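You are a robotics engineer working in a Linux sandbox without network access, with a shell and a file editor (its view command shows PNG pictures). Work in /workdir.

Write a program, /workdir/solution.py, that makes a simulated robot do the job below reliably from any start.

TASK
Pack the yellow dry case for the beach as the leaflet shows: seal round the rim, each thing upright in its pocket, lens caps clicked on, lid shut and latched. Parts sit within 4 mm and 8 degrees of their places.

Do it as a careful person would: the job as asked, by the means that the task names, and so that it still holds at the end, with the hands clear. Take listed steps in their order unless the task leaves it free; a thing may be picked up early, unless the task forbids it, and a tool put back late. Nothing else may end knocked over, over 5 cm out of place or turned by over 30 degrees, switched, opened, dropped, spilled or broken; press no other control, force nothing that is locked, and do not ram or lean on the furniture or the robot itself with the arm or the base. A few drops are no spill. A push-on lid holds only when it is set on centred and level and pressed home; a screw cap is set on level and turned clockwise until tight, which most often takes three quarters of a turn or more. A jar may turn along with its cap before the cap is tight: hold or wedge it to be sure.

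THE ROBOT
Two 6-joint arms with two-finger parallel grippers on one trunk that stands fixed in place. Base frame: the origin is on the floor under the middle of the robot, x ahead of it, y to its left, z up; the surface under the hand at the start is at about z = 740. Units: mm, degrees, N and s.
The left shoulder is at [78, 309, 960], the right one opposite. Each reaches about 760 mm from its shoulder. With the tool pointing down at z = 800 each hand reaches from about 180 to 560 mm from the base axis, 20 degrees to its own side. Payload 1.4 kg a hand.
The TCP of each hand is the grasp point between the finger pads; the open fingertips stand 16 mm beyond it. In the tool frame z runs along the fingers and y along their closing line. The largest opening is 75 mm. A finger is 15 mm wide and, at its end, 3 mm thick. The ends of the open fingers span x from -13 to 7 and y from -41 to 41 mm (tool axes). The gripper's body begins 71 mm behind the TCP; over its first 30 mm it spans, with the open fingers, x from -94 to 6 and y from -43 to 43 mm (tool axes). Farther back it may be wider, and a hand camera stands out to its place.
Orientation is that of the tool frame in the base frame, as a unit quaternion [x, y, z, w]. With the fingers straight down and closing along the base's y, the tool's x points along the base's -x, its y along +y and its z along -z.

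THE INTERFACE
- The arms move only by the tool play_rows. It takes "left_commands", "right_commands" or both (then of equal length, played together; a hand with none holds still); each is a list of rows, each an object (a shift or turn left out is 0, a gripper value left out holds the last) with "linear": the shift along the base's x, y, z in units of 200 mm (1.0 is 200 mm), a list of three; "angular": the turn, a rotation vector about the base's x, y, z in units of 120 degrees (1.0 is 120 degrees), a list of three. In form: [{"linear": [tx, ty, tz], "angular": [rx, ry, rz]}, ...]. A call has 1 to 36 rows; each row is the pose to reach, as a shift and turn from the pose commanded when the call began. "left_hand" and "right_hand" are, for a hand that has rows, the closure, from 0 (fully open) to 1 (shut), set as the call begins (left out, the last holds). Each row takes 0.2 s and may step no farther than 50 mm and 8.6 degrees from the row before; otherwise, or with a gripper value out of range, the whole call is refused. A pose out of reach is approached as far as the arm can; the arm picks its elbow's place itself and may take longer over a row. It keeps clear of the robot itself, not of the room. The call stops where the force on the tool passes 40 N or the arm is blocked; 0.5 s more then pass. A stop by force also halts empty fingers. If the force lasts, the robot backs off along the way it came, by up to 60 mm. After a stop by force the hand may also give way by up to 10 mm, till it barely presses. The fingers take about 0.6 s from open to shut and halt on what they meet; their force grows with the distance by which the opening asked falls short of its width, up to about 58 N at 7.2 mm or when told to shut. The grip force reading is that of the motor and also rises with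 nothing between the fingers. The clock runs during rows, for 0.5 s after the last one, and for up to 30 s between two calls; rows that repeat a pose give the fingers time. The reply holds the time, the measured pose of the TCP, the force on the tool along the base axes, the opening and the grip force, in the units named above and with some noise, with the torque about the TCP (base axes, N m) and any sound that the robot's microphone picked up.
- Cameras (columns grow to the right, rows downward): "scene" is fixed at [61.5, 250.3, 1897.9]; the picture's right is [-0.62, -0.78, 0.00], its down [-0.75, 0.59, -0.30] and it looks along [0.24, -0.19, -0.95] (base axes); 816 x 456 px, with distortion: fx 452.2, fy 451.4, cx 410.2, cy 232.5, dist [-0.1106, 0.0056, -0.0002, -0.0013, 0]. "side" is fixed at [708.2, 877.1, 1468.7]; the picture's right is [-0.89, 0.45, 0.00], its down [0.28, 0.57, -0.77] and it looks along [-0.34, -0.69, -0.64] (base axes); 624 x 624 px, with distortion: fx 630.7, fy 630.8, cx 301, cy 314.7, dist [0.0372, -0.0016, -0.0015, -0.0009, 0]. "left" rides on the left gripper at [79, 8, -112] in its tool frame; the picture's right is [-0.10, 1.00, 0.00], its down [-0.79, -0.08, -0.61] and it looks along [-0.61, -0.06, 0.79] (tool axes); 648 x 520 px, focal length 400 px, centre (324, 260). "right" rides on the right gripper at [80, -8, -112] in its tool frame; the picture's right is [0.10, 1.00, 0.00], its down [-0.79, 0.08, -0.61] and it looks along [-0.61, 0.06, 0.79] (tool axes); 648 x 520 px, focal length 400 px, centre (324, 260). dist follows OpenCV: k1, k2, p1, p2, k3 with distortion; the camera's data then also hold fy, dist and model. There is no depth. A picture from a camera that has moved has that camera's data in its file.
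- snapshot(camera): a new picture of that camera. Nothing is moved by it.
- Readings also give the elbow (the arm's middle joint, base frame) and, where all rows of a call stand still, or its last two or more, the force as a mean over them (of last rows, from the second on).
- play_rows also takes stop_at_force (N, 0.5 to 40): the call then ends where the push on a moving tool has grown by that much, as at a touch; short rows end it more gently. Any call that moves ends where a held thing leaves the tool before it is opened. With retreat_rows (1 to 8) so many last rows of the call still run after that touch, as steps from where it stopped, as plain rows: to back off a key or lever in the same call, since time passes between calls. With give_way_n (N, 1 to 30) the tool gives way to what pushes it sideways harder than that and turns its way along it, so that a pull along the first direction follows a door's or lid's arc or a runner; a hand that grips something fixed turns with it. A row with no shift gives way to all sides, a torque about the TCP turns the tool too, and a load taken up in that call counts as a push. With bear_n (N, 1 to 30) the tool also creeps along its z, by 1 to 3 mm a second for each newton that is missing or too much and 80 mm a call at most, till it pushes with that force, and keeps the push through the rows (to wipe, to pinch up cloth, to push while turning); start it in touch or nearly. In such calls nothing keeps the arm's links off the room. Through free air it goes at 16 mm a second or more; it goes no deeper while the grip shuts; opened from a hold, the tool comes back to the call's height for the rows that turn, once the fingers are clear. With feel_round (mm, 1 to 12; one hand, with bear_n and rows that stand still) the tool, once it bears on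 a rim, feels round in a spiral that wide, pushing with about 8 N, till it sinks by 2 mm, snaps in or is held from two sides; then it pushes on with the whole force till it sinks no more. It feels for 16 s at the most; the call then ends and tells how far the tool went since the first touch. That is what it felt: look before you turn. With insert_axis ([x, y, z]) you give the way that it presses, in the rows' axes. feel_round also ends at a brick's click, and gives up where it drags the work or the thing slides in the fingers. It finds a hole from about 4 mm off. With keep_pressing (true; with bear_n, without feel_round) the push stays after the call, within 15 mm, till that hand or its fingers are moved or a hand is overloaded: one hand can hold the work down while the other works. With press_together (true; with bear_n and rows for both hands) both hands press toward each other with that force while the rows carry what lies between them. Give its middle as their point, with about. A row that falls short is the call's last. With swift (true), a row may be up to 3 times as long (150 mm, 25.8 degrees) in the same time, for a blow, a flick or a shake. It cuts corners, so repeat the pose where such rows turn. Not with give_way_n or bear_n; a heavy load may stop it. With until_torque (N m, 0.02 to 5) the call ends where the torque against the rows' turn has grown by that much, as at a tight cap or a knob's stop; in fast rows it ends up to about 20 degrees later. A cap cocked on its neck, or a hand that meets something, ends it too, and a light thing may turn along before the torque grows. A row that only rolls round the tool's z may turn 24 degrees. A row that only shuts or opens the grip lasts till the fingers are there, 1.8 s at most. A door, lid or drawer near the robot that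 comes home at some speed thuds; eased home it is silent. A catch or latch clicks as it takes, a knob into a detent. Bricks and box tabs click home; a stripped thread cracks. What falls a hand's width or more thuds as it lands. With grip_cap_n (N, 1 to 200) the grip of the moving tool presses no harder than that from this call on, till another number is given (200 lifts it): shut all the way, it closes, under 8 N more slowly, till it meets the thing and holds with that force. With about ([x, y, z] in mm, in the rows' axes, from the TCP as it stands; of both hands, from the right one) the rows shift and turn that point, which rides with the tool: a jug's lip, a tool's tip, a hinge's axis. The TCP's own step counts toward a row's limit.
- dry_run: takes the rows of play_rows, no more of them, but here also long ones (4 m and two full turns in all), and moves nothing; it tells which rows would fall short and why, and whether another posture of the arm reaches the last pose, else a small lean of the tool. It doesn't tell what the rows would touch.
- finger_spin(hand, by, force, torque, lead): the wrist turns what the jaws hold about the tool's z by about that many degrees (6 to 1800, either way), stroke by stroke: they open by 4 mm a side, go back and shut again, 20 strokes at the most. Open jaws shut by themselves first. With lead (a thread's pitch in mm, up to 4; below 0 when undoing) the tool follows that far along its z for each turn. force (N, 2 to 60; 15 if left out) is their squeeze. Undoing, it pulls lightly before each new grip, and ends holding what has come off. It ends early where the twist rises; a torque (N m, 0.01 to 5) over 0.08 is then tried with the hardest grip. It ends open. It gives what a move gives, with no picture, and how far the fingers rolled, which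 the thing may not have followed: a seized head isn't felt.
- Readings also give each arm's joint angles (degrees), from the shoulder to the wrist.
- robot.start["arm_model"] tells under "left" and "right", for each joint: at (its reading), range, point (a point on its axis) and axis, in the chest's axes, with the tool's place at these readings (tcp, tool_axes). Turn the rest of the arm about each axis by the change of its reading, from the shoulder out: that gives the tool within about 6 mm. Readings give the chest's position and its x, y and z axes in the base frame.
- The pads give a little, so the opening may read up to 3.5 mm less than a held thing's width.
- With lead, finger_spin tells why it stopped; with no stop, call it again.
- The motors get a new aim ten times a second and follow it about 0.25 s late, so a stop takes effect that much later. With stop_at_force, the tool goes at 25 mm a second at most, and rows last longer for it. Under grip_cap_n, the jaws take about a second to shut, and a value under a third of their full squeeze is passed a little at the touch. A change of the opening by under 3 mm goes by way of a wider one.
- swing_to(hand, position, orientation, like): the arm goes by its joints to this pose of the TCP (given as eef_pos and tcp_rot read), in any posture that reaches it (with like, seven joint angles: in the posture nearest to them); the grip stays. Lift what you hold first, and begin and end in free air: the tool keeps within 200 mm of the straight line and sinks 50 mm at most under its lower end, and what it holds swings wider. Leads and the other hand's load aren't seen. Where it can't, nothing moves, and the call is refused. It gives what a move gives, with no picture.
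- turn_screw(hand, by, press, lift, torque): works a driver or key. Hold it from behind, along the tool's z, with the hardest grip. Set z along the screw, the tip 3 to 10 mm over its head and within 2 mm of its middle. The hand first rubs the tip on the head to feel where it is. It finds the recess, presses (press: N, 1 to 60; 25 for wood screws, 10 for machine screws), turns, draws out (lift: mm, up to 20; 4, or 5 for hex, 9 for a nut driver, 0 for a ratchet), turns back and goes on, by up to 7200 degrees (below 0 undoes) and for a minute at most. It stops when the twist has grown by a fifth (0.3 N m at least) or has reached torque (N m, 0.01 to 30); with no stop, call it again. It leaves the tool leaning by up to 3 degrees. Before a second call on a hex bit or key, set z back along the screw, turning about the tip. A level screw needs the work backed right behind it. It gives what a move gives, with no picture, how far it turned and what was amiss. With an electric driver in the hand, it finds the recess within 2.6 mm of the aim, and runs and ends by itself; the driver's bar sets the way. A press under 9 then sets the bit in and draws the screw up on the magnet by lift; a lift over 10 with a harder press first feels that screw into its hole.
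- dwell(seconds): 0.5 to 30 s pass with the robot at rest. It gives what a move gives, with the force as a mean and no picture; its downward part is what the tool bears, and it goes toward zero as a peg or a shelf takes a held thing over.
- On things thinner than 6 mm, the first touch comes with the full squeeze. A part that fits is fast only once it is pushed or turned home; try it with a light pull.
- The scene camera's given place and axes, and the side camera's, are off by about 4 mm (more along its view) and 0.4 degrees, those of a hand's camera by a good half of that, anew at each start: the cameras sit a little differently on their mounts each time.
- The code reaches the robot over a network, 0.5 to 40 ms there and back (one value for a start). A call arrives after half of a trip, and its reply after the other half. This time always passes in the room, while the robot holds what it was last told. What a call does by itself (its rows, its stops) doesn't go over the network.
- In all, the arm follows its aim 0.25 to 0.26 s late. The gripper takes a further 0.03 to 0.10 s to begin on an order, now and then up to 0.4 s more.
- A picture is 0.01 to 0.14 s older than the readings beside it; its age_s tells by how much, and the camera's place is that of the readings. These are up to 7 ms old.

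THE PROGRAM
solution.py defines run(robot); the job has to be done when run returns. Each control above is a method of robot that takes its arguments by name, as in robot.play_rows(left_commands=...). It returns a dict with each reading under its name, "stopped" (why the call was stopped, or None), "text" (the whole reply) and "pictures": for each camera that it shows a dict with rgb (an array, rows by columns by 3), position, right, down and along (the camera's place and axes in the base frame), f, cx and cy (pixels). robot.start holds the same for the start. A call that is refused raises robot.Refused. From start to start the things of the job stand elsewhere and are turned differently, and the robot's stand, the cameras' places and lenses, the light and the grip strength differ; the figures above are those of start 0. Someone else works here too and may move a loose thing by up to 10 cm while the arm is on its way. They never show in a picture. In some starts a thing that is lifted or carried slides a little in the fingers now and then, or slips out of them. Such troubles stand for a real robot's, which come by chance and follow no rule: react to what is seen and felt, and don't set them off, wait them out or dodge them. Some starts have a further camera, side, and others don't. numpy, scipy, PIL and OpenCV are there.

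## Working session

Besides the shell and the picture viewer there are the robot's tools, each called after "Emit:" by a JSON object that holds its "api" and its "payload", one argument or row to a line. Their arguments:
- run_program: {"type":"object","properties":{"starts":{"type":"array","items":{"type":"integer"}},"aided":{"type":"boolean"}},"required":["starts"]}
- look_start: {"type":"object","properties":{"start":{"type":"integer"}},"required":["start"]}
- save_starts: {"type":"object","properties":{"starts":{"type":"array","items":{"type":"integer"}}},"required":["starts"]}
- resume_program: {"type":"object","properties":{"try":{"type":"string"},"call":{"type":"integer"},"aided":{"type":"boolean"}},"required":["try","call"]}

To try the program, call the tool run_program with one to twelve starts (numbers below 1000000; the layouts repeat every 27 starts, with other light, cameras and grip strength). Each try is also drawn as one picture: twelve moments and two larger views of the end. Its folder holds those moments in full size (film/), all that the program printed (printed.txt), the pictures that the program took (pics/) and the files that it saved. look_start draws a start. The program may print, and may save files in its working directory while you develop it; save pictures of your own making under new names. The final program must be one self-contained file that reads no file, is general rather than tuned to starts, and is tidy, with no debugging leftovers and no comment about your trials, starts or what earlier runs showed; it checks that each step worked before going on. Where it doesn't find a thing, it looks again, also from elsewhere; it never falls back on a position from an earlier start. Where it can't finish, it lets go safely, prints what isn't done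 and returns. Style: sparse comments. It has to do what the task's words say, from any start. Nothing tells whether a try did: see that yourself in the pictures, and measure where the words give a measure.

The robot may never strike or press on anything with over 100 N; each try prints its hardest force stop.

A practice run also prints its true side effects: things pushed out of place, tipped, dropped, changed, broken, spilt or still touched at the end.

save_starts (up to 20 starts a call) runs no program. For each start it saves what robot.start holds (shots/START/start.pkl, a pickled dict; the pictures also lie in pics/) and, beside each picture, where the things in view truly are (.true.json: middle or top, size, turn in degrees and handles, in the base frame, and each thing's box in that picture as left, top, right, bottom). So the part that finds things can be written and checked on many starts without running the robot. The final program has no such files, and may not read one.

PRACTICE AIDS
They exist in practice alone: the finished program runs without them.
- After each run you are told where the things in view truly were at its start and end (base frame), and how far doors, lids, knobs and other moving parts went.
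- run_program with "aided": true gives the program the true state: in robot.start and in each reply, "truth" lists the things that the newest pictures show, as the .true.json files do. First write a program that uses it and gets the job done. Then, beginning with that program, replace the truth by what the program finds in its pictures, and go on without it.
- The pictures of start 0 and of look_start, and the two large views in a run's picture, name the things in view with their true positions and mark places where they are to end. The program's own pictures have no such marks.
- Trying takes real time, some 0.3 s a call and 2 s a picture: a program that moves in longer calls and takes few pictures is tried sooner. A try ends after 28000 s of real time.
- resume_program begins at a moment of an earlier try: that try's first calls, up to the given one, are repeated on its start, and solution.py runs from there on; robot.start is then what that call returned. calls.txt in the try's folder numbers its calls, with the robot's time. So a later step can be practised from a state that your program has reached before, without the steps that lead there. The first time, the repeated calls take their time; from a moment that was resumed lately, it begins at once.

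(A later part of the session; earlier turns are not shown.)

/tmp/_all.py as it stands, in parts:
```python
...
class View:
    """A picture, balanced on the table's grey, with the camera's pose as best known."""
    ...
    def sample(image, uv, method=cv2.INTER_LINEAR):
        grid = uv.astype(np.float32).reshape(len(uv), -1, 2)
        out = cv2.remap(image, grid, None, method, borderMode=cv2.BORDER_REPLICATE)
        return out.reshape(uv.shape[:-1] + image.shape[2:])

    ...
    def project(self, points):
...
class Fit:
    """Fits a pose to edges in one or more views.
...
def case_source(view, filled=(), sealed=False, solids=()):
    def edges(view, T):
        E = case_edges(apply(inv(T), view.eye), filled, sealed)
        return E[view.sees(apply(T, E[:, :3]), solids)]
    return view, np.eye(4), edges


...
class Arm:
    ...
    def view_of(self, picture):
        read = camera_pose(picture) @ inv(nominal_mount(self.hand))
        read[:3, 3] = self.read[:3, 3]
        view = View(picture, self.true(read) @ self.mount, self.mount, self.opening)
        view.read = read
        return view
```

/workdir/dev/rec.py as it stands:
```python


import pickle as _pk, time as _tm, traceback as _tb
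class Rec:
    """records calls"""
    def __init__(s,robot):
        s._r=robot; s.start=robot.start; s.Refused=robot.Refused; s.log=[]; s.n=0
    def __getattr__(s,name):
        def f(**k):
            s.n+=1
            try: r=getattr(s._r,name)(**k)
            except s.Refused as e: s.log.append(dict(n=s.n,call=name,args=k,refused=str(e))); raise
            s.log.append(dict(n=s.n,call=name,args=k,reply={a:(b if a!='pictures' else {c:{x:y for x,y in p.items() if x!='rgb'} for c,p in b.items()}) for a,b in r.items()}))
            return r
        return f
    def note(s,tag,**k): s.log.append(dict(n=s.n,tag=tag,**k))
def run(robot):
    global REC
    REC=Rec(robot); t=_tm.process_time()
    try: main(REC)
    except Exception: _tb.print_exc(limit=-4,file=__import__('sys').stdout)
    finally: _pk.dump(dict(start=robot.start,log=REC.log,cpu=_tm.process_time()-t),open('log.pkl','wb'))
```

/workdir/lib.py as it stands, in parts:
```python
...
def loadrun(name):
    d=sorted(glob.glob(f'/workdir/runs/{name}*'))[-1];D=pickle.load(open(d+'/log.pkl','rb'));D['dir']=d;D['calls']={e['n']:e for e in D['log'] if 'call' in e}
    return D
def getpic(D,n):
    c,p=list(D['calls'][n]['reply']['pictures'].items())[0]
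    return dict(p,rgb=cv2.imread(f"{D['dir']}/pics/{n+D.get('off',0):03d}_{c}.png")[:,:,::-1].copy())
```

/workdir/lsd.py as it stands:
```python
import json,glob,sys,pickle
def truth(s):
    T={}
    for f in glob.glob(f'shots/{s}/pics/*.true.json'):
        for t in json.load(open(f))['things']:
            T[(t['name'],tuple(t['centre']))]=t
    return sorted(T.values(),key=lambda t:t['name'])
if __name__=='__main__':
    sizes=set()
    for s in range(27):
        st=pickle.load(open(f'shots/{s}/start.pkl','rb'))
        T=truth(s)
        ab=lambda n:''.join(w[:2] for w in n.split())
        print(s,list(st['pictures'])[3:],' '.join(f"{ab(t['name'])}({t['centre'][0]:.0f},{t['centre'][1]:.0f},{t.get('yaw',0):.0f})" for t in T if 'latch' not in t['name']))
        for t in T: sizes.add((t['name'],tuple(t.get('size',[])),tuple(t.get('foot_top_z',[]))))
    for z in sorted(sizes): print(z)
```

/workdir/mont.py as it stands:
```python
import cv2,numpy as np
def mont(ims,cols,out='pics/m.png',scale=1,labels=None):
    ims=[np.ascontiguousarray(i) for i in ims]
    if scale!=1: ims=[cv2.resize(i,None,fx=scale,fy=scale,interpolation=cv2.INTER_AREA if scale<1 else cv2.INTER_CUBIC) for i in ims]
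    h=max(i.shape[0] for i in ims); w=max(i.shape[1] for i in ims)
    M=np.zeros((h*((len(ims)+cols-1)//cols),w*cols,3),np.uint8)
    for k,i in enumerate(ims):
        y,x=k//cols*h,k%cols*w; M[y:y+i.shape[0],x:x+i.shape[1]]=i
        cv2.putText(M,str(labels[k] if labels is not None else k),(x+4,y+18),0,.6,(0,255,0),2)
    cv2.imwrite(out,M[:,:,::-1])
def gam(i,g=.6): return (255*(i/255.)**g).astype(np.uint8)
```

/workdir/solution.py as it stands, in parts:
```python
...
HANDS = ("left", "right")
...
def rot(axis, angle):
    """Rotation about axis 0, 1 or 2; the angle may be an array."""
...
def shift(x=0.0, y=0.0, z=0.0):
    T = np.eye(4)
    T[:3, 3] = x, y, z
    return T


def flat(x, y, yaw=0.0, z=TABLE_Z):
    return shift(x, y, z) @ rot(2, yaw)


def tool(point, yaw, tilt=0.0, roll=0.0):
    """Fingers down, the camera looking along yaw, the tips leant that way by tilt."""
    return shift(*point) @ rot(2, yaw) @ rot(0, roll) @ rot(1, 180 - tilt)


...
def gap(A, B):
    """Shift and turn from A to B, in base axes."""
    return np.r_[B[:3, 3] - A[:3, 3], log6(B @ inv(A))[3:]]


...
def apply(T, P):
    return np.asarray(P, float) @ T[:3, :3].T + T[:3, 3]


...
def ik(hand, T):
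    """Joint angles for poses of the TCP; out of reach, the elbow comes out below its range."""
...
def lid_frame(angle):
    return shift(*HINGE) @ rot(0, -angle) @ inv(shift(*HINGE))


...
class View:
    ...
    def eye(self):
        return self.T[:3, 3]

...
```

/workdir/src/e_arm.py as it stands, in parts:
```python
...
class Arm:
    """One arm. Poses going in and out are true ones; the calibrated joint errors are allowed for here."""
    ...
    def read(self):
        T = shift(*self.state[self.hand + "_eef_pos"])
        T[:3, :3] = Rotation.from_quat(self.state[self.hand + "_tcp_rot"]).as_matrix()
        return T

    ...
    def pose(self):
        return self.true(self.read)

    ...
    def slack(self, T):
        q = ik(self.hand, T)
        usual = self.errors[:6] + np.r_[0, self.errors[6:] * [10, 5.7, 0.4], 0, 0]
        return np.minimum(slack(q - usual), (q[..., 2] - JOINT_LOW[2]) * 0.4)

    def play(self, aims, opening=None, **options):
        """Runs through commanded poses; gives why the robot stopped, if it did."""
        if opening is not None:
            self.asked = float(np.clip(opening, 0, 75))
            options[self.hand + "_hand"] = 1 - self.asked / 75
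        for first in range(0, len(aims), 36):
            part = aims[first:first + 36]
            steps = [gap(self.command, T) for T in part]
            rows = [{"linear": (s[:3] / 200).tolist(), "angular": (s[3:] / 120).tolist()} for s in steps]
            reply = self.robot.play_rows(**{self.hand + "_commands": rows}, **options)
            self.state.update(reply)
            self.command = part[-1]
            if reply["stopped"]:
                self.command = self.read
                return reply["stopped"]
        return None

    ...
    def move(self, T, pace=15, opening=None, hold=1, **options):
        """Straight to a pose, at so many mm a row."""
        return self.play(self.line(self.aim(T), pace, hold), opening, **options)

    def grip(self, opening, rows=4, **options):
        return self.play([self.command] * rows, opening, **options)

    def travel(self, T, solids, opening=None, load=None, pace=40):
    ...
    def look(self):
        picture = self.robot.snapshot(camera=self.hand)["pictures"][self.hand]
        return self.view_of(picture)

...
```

Emit:
{"api": "run_program", "payload": {
  "starts": [0],
  "aided": true
}}

```text
start 0: the program ran to its end; ended at 95 s after 70 calls; force stops 0; side effects: none; picture: runs/006_start0/film.png
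truly, at the start (base frame, mm): dry case middle [398.0, 46.0, 766.0], turned -91.0 degrees; wide lens middle [245.0, 548.0, 767.0], turned 92.0 degrees; macro lens middle [226.0, 334.0, 771.0], turned 72.0 degrees; spare phone middle [454.0, -234.0, 779.0], turned -86.0 degrees; camera card middle [402.0, -197.0, 762.0], turned -86.0 degrees; camera card middle [408.0, -277.0, 762.0], turned -86.0 degrees; orange power bank middle [305.0, -352.0, 769.0], turned -176.0 degrees; spare battery middle [236.0, -144.0, 766.0], turned -131.0 degrees; spare battery middle [314.0, -295.0, 766.0], turned -33.0 degrees; spare battery middle [235.0, -210.0, 766.0], turned -91.0 degrees; pocket card reader middle [337.0, -180.0, 763.0], turned -18.0 degrees; silica gel canister middle [253.0, -292.0, 763.0], turned 80.0 degrees; case seal middle [451.0, 449.0, 746.0], turned -96.0 degrees; large lens cap middle [207.0, 452.0, 746.0], turned -17.0 degrees; small lens cap middle [212.0, 246.0, 746.0], turned 169.0 degrees; right dry case latch middle [271.0, -19.0, 769.0], turned to 65.0 degrees (shut 0.0, open 65.0)
truly, at the end (base frame, mm): dry case middle [398.0, 46.0, 766.0], turned -91.0 degrees; wide lens middle [245.0, 548.0, 767.0], turned 92.0 degrees; macro lens middle [226.0, 334.0, 771.0], turned 72.0 degrees; spare phone middle [454.0, -234.0, 779.0], turned -86.0 degrees; camera card middle [402.0, -197.0, 762.0], turned -86.0 degrees; camera card middle [408.0, -277.0, 762.0], turned -86.0 degrees; orange power bank middle [305.0, -352.0, 769.0], turned -176.0 degrees; spare battery middle [236.0, -144.0, 766.0], turned -131.0 degrees; spare battery middle [314.0, -295.0, 766.0], turned -33.0 degrees; spare battery middle [235.0, -210.0, 766.0], turned -91.0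 degrees; pocket card reader middle [337.0, -180.0, 763.0], turned -18.0 degrees; silica gel canister middle [253.0, -292.0, 763.0], turned 80.0 degrees; case seal middle [451.0, 449.0, 746.0], turned -96.0 degrees; large lens cap middle [207.0, 452.0, 746.0], turned -17.0 degrees; small lens cap middle [212.0, 246.0, 746.0], turned 169.0 degrees; left dry case latch middle [274.0, 117.0, 769.0], turned to 65.0 degrees (shut 0.0, open 65.0)
truly, parts that move: right dry case latch turns from 0 (shut) to 65 (open) degrees: 65 at the start, 65 to 65 on the way, 65 at the end; left dry case latch turns from 0 (shut) to 65 (open) degrees: 65 at the start, 65 to 65 on the way, 65 at the end
```

```bash
cd /workdir; cat runs/006*/o.txt; python3 -c "
from lib import *
F=sorted(glob.glob('runs/006*/pics/*.png'))[4:]
mont([gam(cv2.imread(f)[:,:,::-1]) [::-1,::-1] if 'left' in f else cv2.resize(gam(cv2.imread(f)[100:420,:400,::-1]),(648,520)) for f in F],3,scale=.75)"
```

```text
go cmd-read [ 0.7 -1.4 -0.2] case [ 58.6 -15.7 110.2] F [-3.9 -2.8  0.5] 2.2 []
dn cmd-read [ 0.1 -1.8 -1.4] case [ 68.2 -15.   71.4] F [-0.6  0.2  1.2] 3.5 []
wait cmd-read [ 0.2 -1.7 -1.4] case [ 68.3 -15.1  71.4] F [-0.3 -0.1  1.1] 5.0 []
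(0.4, 0, 0) [ 0.1 -0.3 -1.2];(0.4, 0, 0) [ 0.3 -0.3  0. ];(0.4, 0, 0) [ 0.2 -0.2  0.2];(0.4, 0, 0) [0.1 0.  0. ];(-0.4, 0, 0) [-0.1 -1.3 -0.4];(-0.4, 0, 0) [ 0.  -0.1  0. ];(-0.4, 0, 0) [-0.4  0.2  0.4];(-0.4, 0, 0) [-0.6  0.1 -0.6];(-0.4, 0, 0) [0.  0.  0.1];(0, 0.4, 0) [-0.2  0.3 -0.2];(0, 0.4, 0) [0.  0.1 0.1];(0, 0.4, 0) [0.  0.3 0. ];(0, 0.4, 0) [0.3 0.5 0.4];(0, -0.4, 0) [-0.3 -0.2 -0.1];(0, -0.4, 0) [0. 0. 0.];(0, -0.4, 0) [-0.5 -0.9 -0.4];(0, -0.4, 0) [ 0.  -0.1 -0.1];settle [-0.4   0.04  0.31  0.06 -0.21 -0.05]
settle [-0.5  -0.16  0.31 -0.06  0.02 -0.05]
settle [ 0.    0.44  0.01 -0.06  0.02 -0.05]
settle [-0.1   0.24 -0.09 -0.06  0.02 -0.05]
touch cmd-read [0. 0. 0.] case [ 71.8 -14.4  68.3] F [-1.1 -0.4 -1.3] 25.4 ["stopped in row 3 (right hand): the force on the tool changed by as much as was asked; the commanded pose now lies on the row's line, as far along as the tool got"]
hold cmd-read [-0.1  0.1 -0.2] case [ 71.8 -14.3  68.5] F [-0.4 -0.3 -1. ] 26.5 []
press cmd-read [ 0.5  0.  -1.2] case [ 71.8 -14.9  68. ] F [1.5 1.2 0.6] 27.6 []
press cmd-read [ 0.4  0.2 -1.5] case [ 72.  -14.9  66.8] F [1.1 0.6 0.9] 28.8 []
press cmd-read [ 1.1  0.1 -1.6] case [ 71.9 -15.6  65.4] F [ 0.7 -0.2  0.6] 29.9 []
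press cmd-read [ 0.8  0.  -1.6] case [ 71.8 -15.3  63.9] F [-2.6 -1.9  0.9] 31.0 []
up cmd-read [ 0.3 -0.1  1. ] case [ 71.4 -14.4  91.2] F [ 0.7  0.1 -0.7] 32.5 []
near cmd-read [ 0.3  0.2 -1.1] case [ 72.2 -15.3  49.1] F [-4.2 -4.  -0.1] 33.9 []
bear cmd-read [1.4 0.3 2.6] case [ 72.3 -16.5  45.4] F [ 3.7  2.  11.1] 36.0 []
hold cmd-read [1.4 0.3 2.6] case [ 72.3 -16.5  45.4] F [2.8 2.3 9.5] 37.1 []
up cmd-read [ 0.8 -0.7  9.9] case [ 71.1 -15.5  68. ] F [ 0.1 -0.4 -1.3] 38.6 []
front cmd-read [ 0.1 -0.1 -5.2] case [  -0.2 -115.    35.2] F [-0.6 -1.2  7.3] 44.2 []
inside cmd-read [-0.7  1.4 -2.1] case [  1.4 -69.2  53.1] F [0.6 0.7 0.8] 48.7 []
pull case cmd-read [-6.8  1.8 -0.7] case [  1.7 -79.2  51.6] F [ 6.1  2.1 -0.2] 51.2 []
up cmd-read [ 0.   2.5 -0.1] case [  1.4 -77.3 110.9] F [ 0.   0.5 -1.8] 54.3 []
push stand cmd-read [-1.1  0.7 -2.7] case [283.9  -5.4  30.6] F [-2.7 -0.2  0.9] 64.2 []
behind cmd-read [ 258.7 -105.3  -86.1] case [-201.5  -80.8  204.7] F [ 0.3  0.  -0.9] 81.5 []
lid cmd-read [ 262.1 -108.5  -69.3] case [-193.5  -71.6  255. ] F [-0.4  0.2 -0.8] 85.1 ['left hand out of reach, approached as far as the arm can: row 15 (row 15: joint 4 at its end (1 is at the shoulder); short by 6.0 mm and 0.0 degrees)']
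[]
lid cmd-read [ 250.4 -111.4  -31. ] case [-192.2  -73.9  260.3] F [-0.3  0.5 -1.2] 86.2 ['left hand out of reach, approached as far as the arm can: row 3 (row 3: joint 4 at its end (1 is at the shoulder); short by 6.0 mm and 0.0 degrees)']
[]
lid cmd-read [ 240.  -111.5  -24.9] case [-192.6  -95.2  265.2] F [ 2.8 -0.4  1.2] 88.2 ['left hand out of reach, approached as far as the arm can: row 7 (row 7: joint 4 at its end (1 is at the shoulder); short by 5.0 mm and 0.0 degrees)']
[]
lid cmd-read [ 232.2 -112.3  -22.1] case [-193.5 -120.7  267.6] F [2.1 0.  1.3] 90.3 ['left hand out of reach, approached as far as the arm can: row 8 (row 8: joint 4 at its end (1 is at the shoulder); short by 5.0 mm and 0.0 degrees)']
[]
lid cmd-read [ 232.4 -111.6  -20.8] case [-192.7 -154.6  265.8] F [2.4 1.  1.3] 92.9 []
[]
lid cmd-read [ 232.  -112.1  -21.9] case [-193.  -187.2  260.3] F [ 2.  -0.4  1.1] 95.4 []
[]
```

View /workdir/pics/m.png

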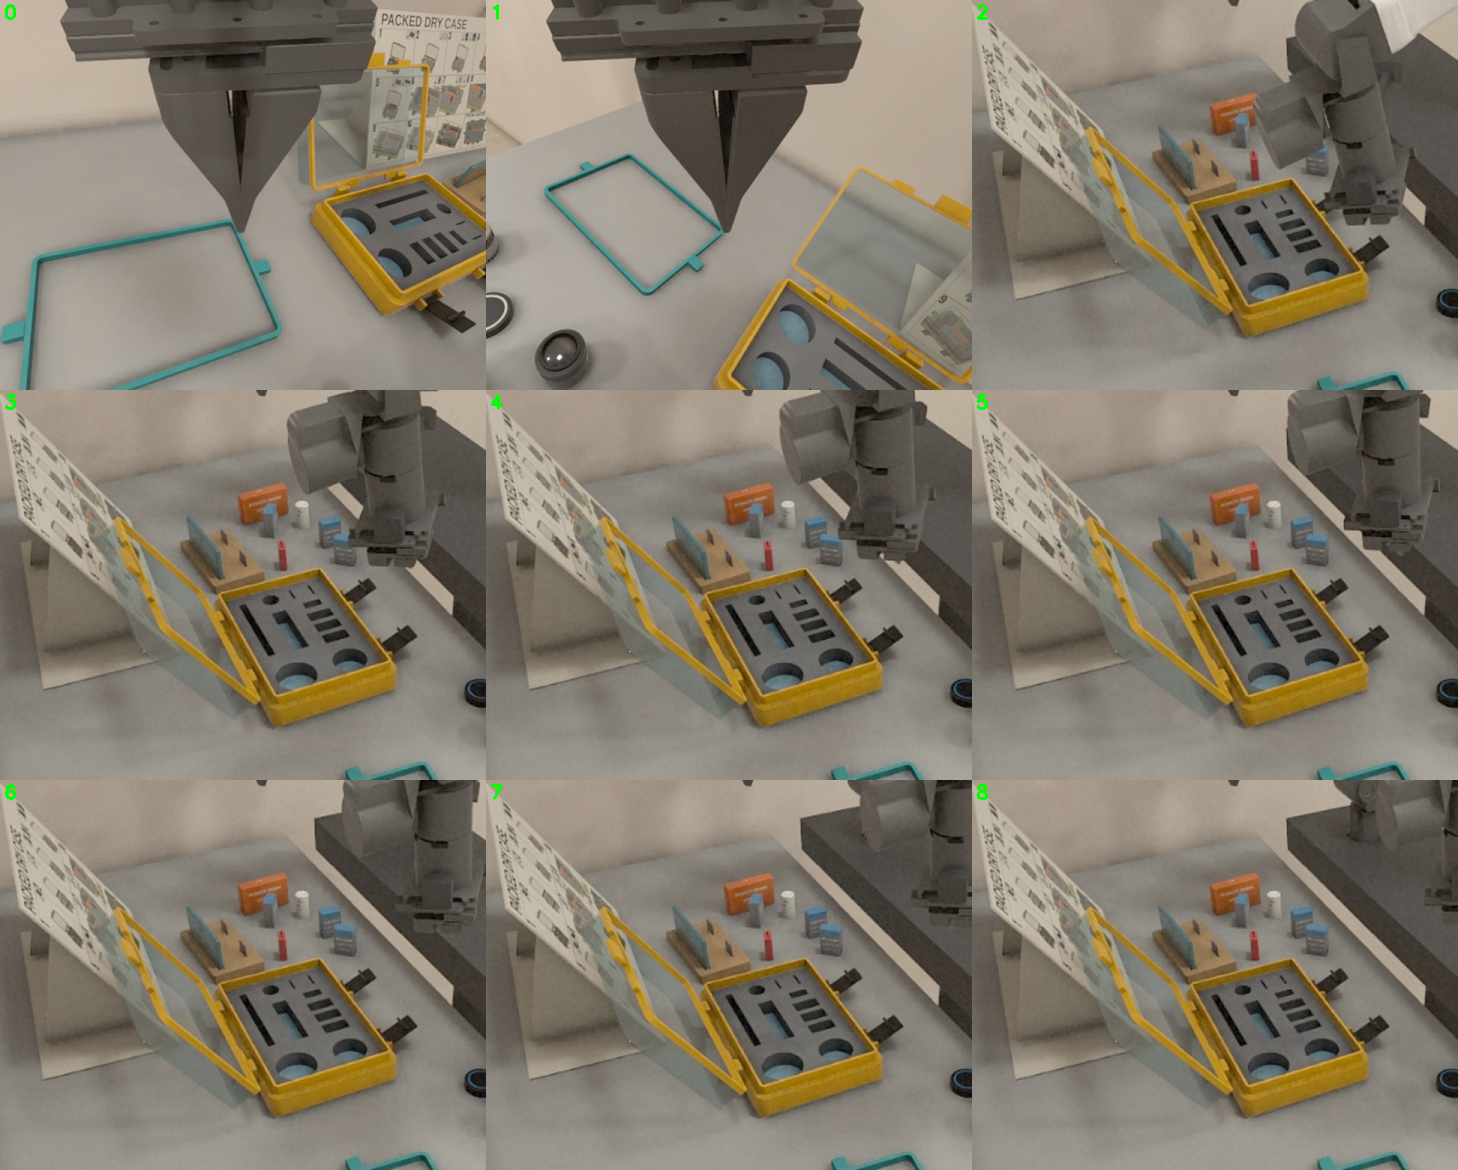

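```bash
cd /workdir; python3 -c "
from lib import *
D=loadrun('006')
for n,e in D['calls'].items():
    r=e['reply']
    ex=[x for x in r['text'].split('\n') if not x.startswith(('left_','right_','chest','t:','taken')) and 'joints allow' not in x]
    if 50<n<58 and e['call']=='play_rows' or (ex and n<58): print(n,len(e['args'].get('left_commands',[])),r['left_eef_pos'],r['left_joint angles'],r['stopped'],ex,[k for k in r if not k.startswith(('left','right','chest'))])
print(D['cpu'])
"; ls runs/006*/pics | tail -4; tail -3 runs/006*/calls.txt
```

```text
25 0 [277.4, 437.2, 1010.4] [-27.4, 5.2, 0.0, 92.3, 82.3, 90.4, -27.3] stopped in row 3 (right hand): the force on the tool changed by as much as was asked; the commanded pose now lies on the row's line, as far along as the tool got ["stopped in row 3 (right hand): the force on the tool changed by as much as was asked; the commanded pose now lies on the row's line, as far along as the tool got"] ['stopped', 'text', 't', 'stopped in row 3 (right hand)', 'truth', 'pictures']
51 18 [347.8, 427.3, 1009.1] [-23.3, 18.7, 0.0, 75.7, 87.6, 80.3, -46.1] None ['left hand out of reach, approached as far as the arm can: row 5 (row 5: joint 4 at its end (1 is at the shoulder); short by 19.0 mm and 6.0 degrees)'] ['stopped', 'text', 't', 'truth', 'pictures']
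53 15 [273.3, 230.2, 1070.3] [7.1, -15.2, 0.0, 97.4, 82.0, 86.0, 45.6] None [] ['stopped', 'text', 't', 'truth', 'pictures']
55 9 [381.3, 230.5, 1090.6] [5.3, 9.8, 0.0, 68.3, 87.6, 88.6, 53.9] None ['left hand out of reach, approached as far as the arm can: row 5 (row 5: joint 4 at its end (1 is at the shoulder); short by 22.0 mm and 3.0 degrees)'] ['stopped', 'text', 't', 'truth', 'pictures']
56 13 [302.8, 260.1, 932.3] [4.3, 18.9, 0.0, 98.1, 82.7, 94.7, 53.7] None [] ['stopped', 'text', 't', 'truth', 'pictures']
57 9 [321.9, 248.4, 951.1] [5.2, 17.2, 0.0, 93.9, 82.7, 92.8, 54.5] None [] ['stopped', 'text', 't', 'truth', 'pictures']
0.40434050799999993
083_side.json
083_side.png
086_side.json
086_side.png
68 92.9 s snapshot
69 95.4 s play_rows
70 95.4 s snapshot
```

```bash
cd /workdir; python3 - <<'E'
import re
s=open('src/e_arm.py').read()
s=s.replace('''            if reply["stopped"]:
                self.command = self.read
                return reply["stopped"]
''','''            if reply["stopped"] or "out of reach" in reply["text"]:
                self.command = self.read
                return reply["stopped"] or "out of reach"
''')
open('src/e_arm.py','w').write(s)
s=open('lib.py').read()
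s=s[:s.index('def getpic')]+'''def getpic(D,n):
    if 'files' not in D:
        F=sorted((f for f in glob.glob(D['dir']+'/pics/*.png') if not f.split('/')[-1].startswith('000_')),key=lambda f:int(f.split('/')[-1].split('_')[0]))
        N=[k for k,e in D['calls'].items() if e.get('reply',{}).get('pictures')];D['files']=dict(zip(N[::-1],F[::-1]))
    c,p=list(D['calls'][n]['reply']['pictures'].items())[0]
    return dict(p,rgb=cv2.imread(D['files'][n])[:,:,::-1].copy())
'''
open('lib.py','w').write(s)
E
cat > dev/e2.py <<'E'
def main(robot):
    state=dict(robot.start);A={h:Arm(robot,h,state) for h in HANDS}
    A['left'].errors=np.array([.9,.42,1.18,-1.03,-.96,-1.17,0,0,0]);A['right'].errors=np.array([-.78,.59,.68,.08,.05,4.71,0,0,0])
    a=A['right'];l=A['left'];C=flat(398,46,-91.3)
    out=open('o.txt','w')
    def rep(tag,a,st=None):
        ex=[x for x in state['text'].split('\n') if not x.startswith(('left_','right_','chest','t:')) and 'joints allow' not in x]
        print(tag,'cmd-read',gap(a.read,a.command)[:3].round(1),'case',apply(inv(C),a.pose[:3,3]).round(1),'F',a.force,a.opening,ex,[(t['name'][-14:],t['now']) for t in state['truth'] if 'now' in t],file=out,flush=True)
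    a.travel(C@tool((0,-70,100),90),[],0)
    a.move(C@tool((0,-70,51),90))
    a.move(C@tool((0,-102,51),90),pace=2);rep('pull case',a)
    a.move(C@tool((0,-70,51),90));a.move(C@tool((0,-70,130),90))
    a.move(tool((365,-237,860),0));a.move(tool((365,-237,761),0));a.move(tool((398,-237,761),0),pace=2);rep('push stand',a);print(a.pose[:3,3],file=out)
    a.move(tool((365,-237,765),0));a.move(tool((365,-237,900),0));
    a.travel(C@tool((190,-40,110),170,35),[],75);a.look()
    def at(ang,z,y=-92): return C@lid_frame(ang)@shift(-105,y,z)
    def G(ang,z): return at(ang,z)@rot(1,25)
    for g in (122,100,80,60): print(ik('left',G(g,48)),ik('left',G(g,48)@rot(2,180)),file=out)
    K=np.eye(4) if l.slack(G(122,48))>l.slack(G(122,48)@rot(2,180)) else rot(2,180)
    l.travel(G(122,0)@K,[],30);l.look();l.move(G(122,48)@K,pace=5);l.grip(0,8,grip_cap_n=15);rep('grip',l)
    for ang in (115,108,100,92,84,76,68):
        l.move(G(ang,48)@K,pace=6);rep('lid',l)
    a.look()
    l.grip(30,8);rep('open',l);robot.snapshot(camera='side')
    l.move(G(68,0)@K,pace=4);rep('back',l);l.grip(30,8);rep('open',l);a.look()
    l.travel(tool((300,300,1000),0,20),[]);robot.snapshot(camera='side')
E
cat src/*.py dev/rec.py dev/e2.py > solution.py
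```

```text
(no output)
```

Emit:
{"api": "run_program", "payload": {
  "starts": [0],
  "aided": true
}}

```text
start 0: the program ran to its end; ended at 63 s after 31 calls; force stops 1, the hardest at 40 N; side effects: none; picture: runs/007_start0/film.png
truly, at the start (base frame, mm): dry case middle [398.0, 46.0, 766.0], turned -91.0 degrees; wide lens middle [245.0, 548.0, 767.0], turned 92.0 degrees; macro lens middle [226.0, 334.0, 771.0], turned 72.0 degrees; spare phone middle [454.0, -234.0, 779.0], turned -86.0 degrees; camera card middle [402.0, -197.0, 762.0], turned -86.0 degrees; camera card middle [408.0, -277.0, 762.0], turned -86.0 degrees; orange power bank middle [305.0, -352.0, 769.0], turned -176.0 degrees; spare battery middle [236.0, -144.0, 766.0], turned -131.0 degrees; spare battery middle [314.0, -295.0, 766.0], turned -33.0 degrees; spare battery middle [235.0, -210.0, 766.0], turned -91.0 degrees; pocket card reader middle [337.0, -180.0, 763.0], turned -18.0 degrees; silica gel canister middle [253.0, -292.0, 763.0], turned 80.0 degrees; case seal middle [451.0, 449.0, 746.0], turned -96.0 degrees; large lens cap middle [207.0, 452.0, 746.0], turned -17.0 degrees; small lens cap middle [212.0, 246.0, 746.0], turned 169.0 degrees; right dry case latch middle [271.0, -19.0, 769.0], turned to 65.0 degrees (shut 0.0, open 65.0)
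truly, at the end (base frame, mm): dry case middle [409.0, 46.0, 766.0], turned -87.0 degrees; wide lens middle [245.0, 548.0, 767.0], turned 92.0 degrees; macro lens middle [226.0, 334.0, 771.0], turned 72.0 degrees; spare phone middle [468.0, -233.0, 779.0], turned -86.0 degrees; camera card middle [415.0, -197.0, 762.0], turned -86.0 degrees; camera card middle [421.0, -276.0, 762.0], turned -86.0 degrees; orange power bank middle [305.0, -352.0, 769.0], turned -176.0 degrees; spare battery middle [236.0, -144.0, 766.0], turned -131.0 degrees; spare battery middle [314.0, -295.0, 766.0], turned -33.0 degrees; spare battery middle [235.0, -210.0, 766.0], turned -91.0 degrees; pocket card reader middle [337.0, -180.0, 763.0], turned -18.0 degrees; silica gel canister middle [253.0, -292.0, 763.0], turned 80.0 degrees; case seal middle [451.0, 449.0, 746.0], turned -96.0 degrees; large lens cap middle [207.0, 452.0, 746.0], turned -17.0 degrees; small lens cap middle [212.0, 246.0, 746.0], turned 169.0 degrees; right dry case latch middle [287.0, -29.0, 769.0], turned to 65.0 degrees (shut 0.0, open 65.0)
truly, parts that move: right dry case latch turns from 0 (shut) to 65 (open) degrees: 65 at the start, 65 to 65 on the way, 65 at the end; left dry case latch turns from 0 (shut) to 65 (open) degrees: 65 at the start, 65 to 65 on the way, 65 at the end; dry case lid turns from 0 (shut) to 122 (open) degrees: 122 at the start, 85.9 to 122 on the way, 86 at the end
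```

```bash
cd /workdir; cat runs/007*/o.txt; cat > pm.py <<'E'
from lib import *
d=sorted(glob.glob(f'runs/{sys.argv[1]}*'))[-1]
F=[f for f in sorted(glob.glob(d+'/pics/*.png')) if '/000_' not in f][-int(sys.argv[2]):]
mont([gam(cv2.imread(f)[:,:,::-1]) [::-1,::-1] if 'side' not in f else cv2.resize(gam(cv2.imread(f)[100:420,50:450,::-1]),(648,520)) for f in F],3,scale=.75)
E
python3 pm.py 007 9
```

```text
pull case cmd-read [-20.7  -0.7   0.5] case [ -0.9 -81.3  50.2] F [10.7  3.1  2.8] 0.0 [] [('dry case latch', 65.0)]
push stand cmd-read [14.   1.6 -3.5] case [284.6  -7.5  24.9] F [-6.   0.1  3.6] 0.0 [] []
[ 384.06972752 -238.38170707  764.85121122]
[ -5.38159441  30.69975203 103.32214721 -12.9400746  -21.52087823
 -92.32367667] [-16.66241013  25.2399384  107.21168573 -13.07317195 -11.76508957
  81.75532285]
[ -6.39576003  20.93261271 132.80921997 -54.10187413 -19.97877958
 -90.940333  ] [-20.89018352  16.7133045  137.20535216 -54.81889306  -5.67556867
  86.64574562]
[  -7.60299801   30.08559779  150.50688212 -100.16156812  -18.78846216
  -88.84614408] [ -25.69713041   31.03985721  153.78392677 -103.87976268   -0.92876004
   94.11372271]
[  -8.86492207   59.48024675  151.9625989  -149.96917902  -18.39765029
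  -86.02217698] [ -30.11393588   65.30616393  150.77486617 -153.02817631    0.45809104
  103.94504344]
grip cmd-read [3.3 0.3 4.3] case [-104.6  200.   207.4] F [1.4 0.  0.1] 5.1 [] [('dry case lid', 122.0)]
lid cmd-read [1.6 0.  5.2] case [-104.9  180.8  217.8] F [ 4.7 -1.4 -1.6] 4.9 [] [('dry case lid', 115.8)]
lid cmd-read [1.3 0.9 5.3] case [-104.1  159.3  226.3] F [ 3.9 -1.8 -3.1] 4.9 [] [('dry case lid', 109.2)]
lid cmd-read [0.7 0.9 5.5] case [-104.1  133.8  232.6] F [ 2.8  0.3 -1.6] 4.9 [] [('dry case lid', 101.6)]
lid cmd-read [-0.3  0.8  5.1] case [-104.2  107.9  235.7] F [0.6 1.3 0.7] 4.9 [] [('dry case lid', 94.0)]
lid cmd-read [ -0.2  -0.6 -13.7] case [-105.    82.2  234.6] F [ 0.9 -0.3  5.3] 4.9 [] [('dry case lid', 86.4)]
lid cmd-read [0. 0. 0.] case [-105.    80.2  235.1] F [ 1.7 -1.1  4.6] 6.1 ['stops so far: 1, the hardest at 40 N', 'stopped in row 6 (left hand): the force on the tool passed its limit at 40 N (the readings are from after the stop); the commanded pose is now the measured one'] [('dry case lid', 85.9)]
lid cmd-read [0. 0. 0.] case [-105.    80.2  235.1] F [ 2.  -0.2  5.6] 6.1 ['left hand out of reach, approached as far as the arm can: row 1 (row 1: joint 4 at its end (1 is at the shoulder); short by 6.0 mm and 1.0 degrees)', 'stops so far: 1, the hardest at 40 N'] [('dry case lid', 85.9)]
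open cmd-read [-0.1 -0.1 -1.7] case [-105.1   80.3  236.7] F [ 1.6 -0.9 -3.5] 29.8 ['stops so far: 1, the hardest at 40 N'] [('dry case lid', 86.0)]
back cmd-read [0. 0. 0.] case [-104.3   79.6  230.6] F [ 2.1 -1.6 -5.8] 29.8 ['left hand out of reach, approached as far as the arm can: row 1 (row 1: joint 4 at its end (1 is at the shoulder); short by 8.0 mm and 0.0 degrees)', 'stops so far: 1, the hardest at 40 N'] [('dry case lid', 86.0)]
open cmd-read [-0.1 -0.2  0.3] case [-104.5   79.7  230.3] F [ 0.9  0.3 -0.7] 29.8 ['stops so far: 1, the hardest at 40 N'] [('dry case lid', 86.0)]
```

View /workdir/pics/m.png

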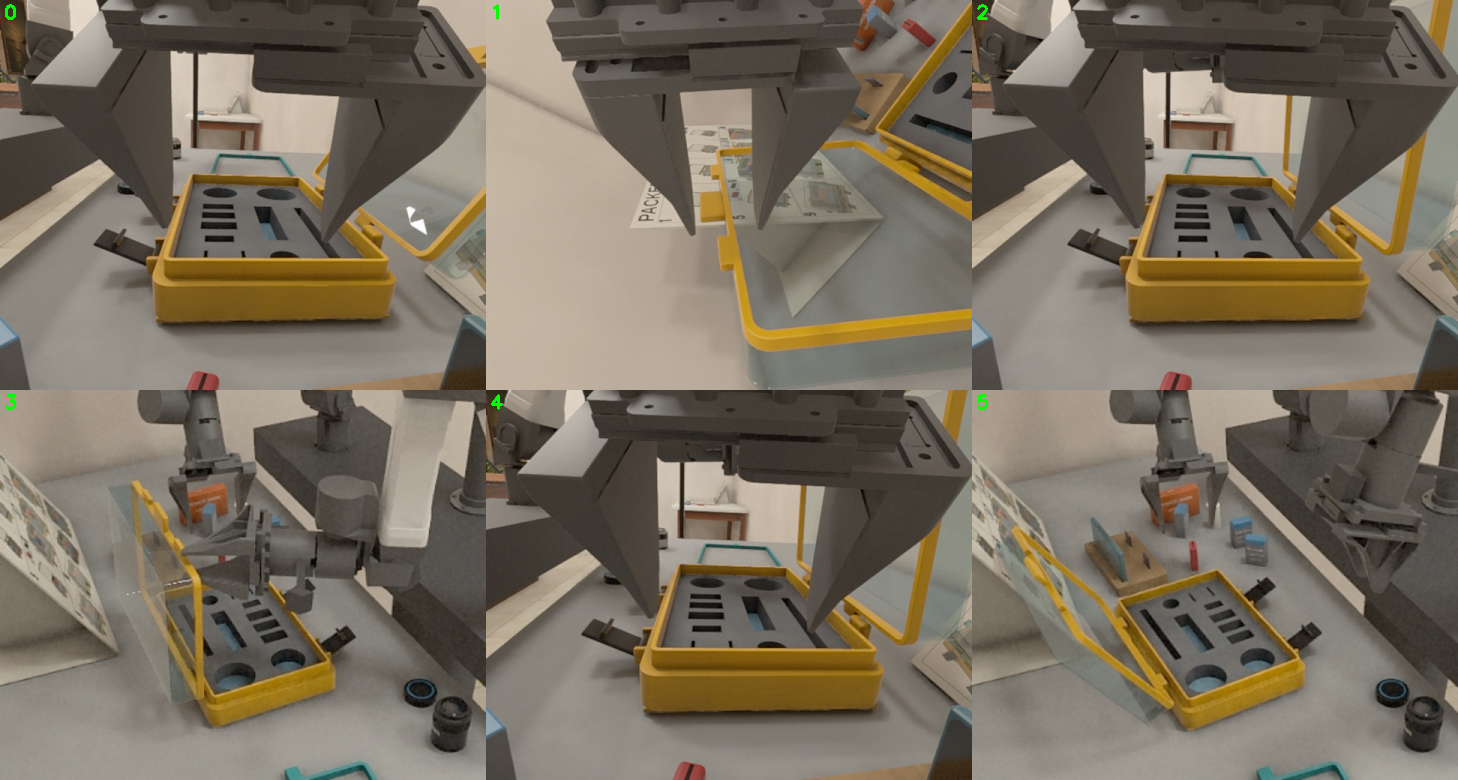

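```bash
cd /workdir; cat > t.py <<'E'
from lib import *
D=loadrun('007');C=flat(398,46,-91.3)
N=[n for n,e in D['calls'].items() if e['call']=='snapshot']
ERR={'left':np.array([.9,.42,1.18,-1.03,-.96,-1.17,0,0,0]),'right':np.array([-.78,.59,.68,.08,.05,4.71,0,0,0])}
def mk(D,n,h,fit=True):
    st=[e for k,e in D['calls'].items() if k<n and e['call']=='play_rows'][-1]['reply'];a=Arm(None,h,st);a.errors=ERR[h]
    if h=='left': a.mount=shift(-1.9,2,0)@a.mount
    v=a.view_of(getpic(D,n))
    if fit:
        t=time.time();f=Fit([case_source(v)],C,[4,4,4,1.5,1.5,1.5],v.T@inv(a.mount));print(f.quality,f.count,f.step,time.time()-t);v.T=C@inv(f.T)@v.T
    return v
def plane(v,T,xr,yr,res,g=10):
    x,y=np.meshgrid(np.arange(*xr,res),np.arange(yr[1],yr[0],-res));o=gam(View.sample(v.picture['rgb'],v.project(apply(T,np.dstack([x,y,0*x]))),cv2.INTER_CUBIC))
    for a in range(-300,300,g):
        for b in range(-300,300,g): cv2.circle(o,(round((a-xr[0])/res),round((yr[1]-b)/res)),2 if a%50==0 and b%50==0 else 1,(255,0,0),-1)
    return o
YZ=np.eye(4)[:,[1,2,0,3]]
v0=mk(D,N[0],'right');v1=mk(D,N[1],'left',False)
D6=loadrun('006');v2=mk(D6,54,'left');v3=mk(D6,52,'left')
Lf=C@lid_frame(122)
mont([plane(v0,C@shift(83)@YZ,(-170,-70),(-10,70),.2),plane(v0,C@shift(137)@YZ,(-120,130),(-40,160),.5),plane(v1,Lf@shift(-21)@YZ,(-150,-50),(10,90),.2),plane(v1,Lf@shift(-137)@YZ,(-150,-50),(20,100),.2),plane(v2,Lf@shift(z=41),(-160,90),(-130,70),.5),plane(v1,Lf@shift(z=41),(-160,90),(-130,70),.5)],3)
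E
python3 t.py
```

```text
0.8758196758401949 584 [-0.09  0.76 -0.25  0.14  0.09  0.36] 0.1808319091796875
0.8957042881446424 292 [-1.26  0.26  0.53 -0.36 -0.3  -0.08] 0.11314988136291504
0.9305407423566985 665 [-0.54  1.18  0.38 -0.26  0.62 -0.1 ] 0.1333305835723877
```

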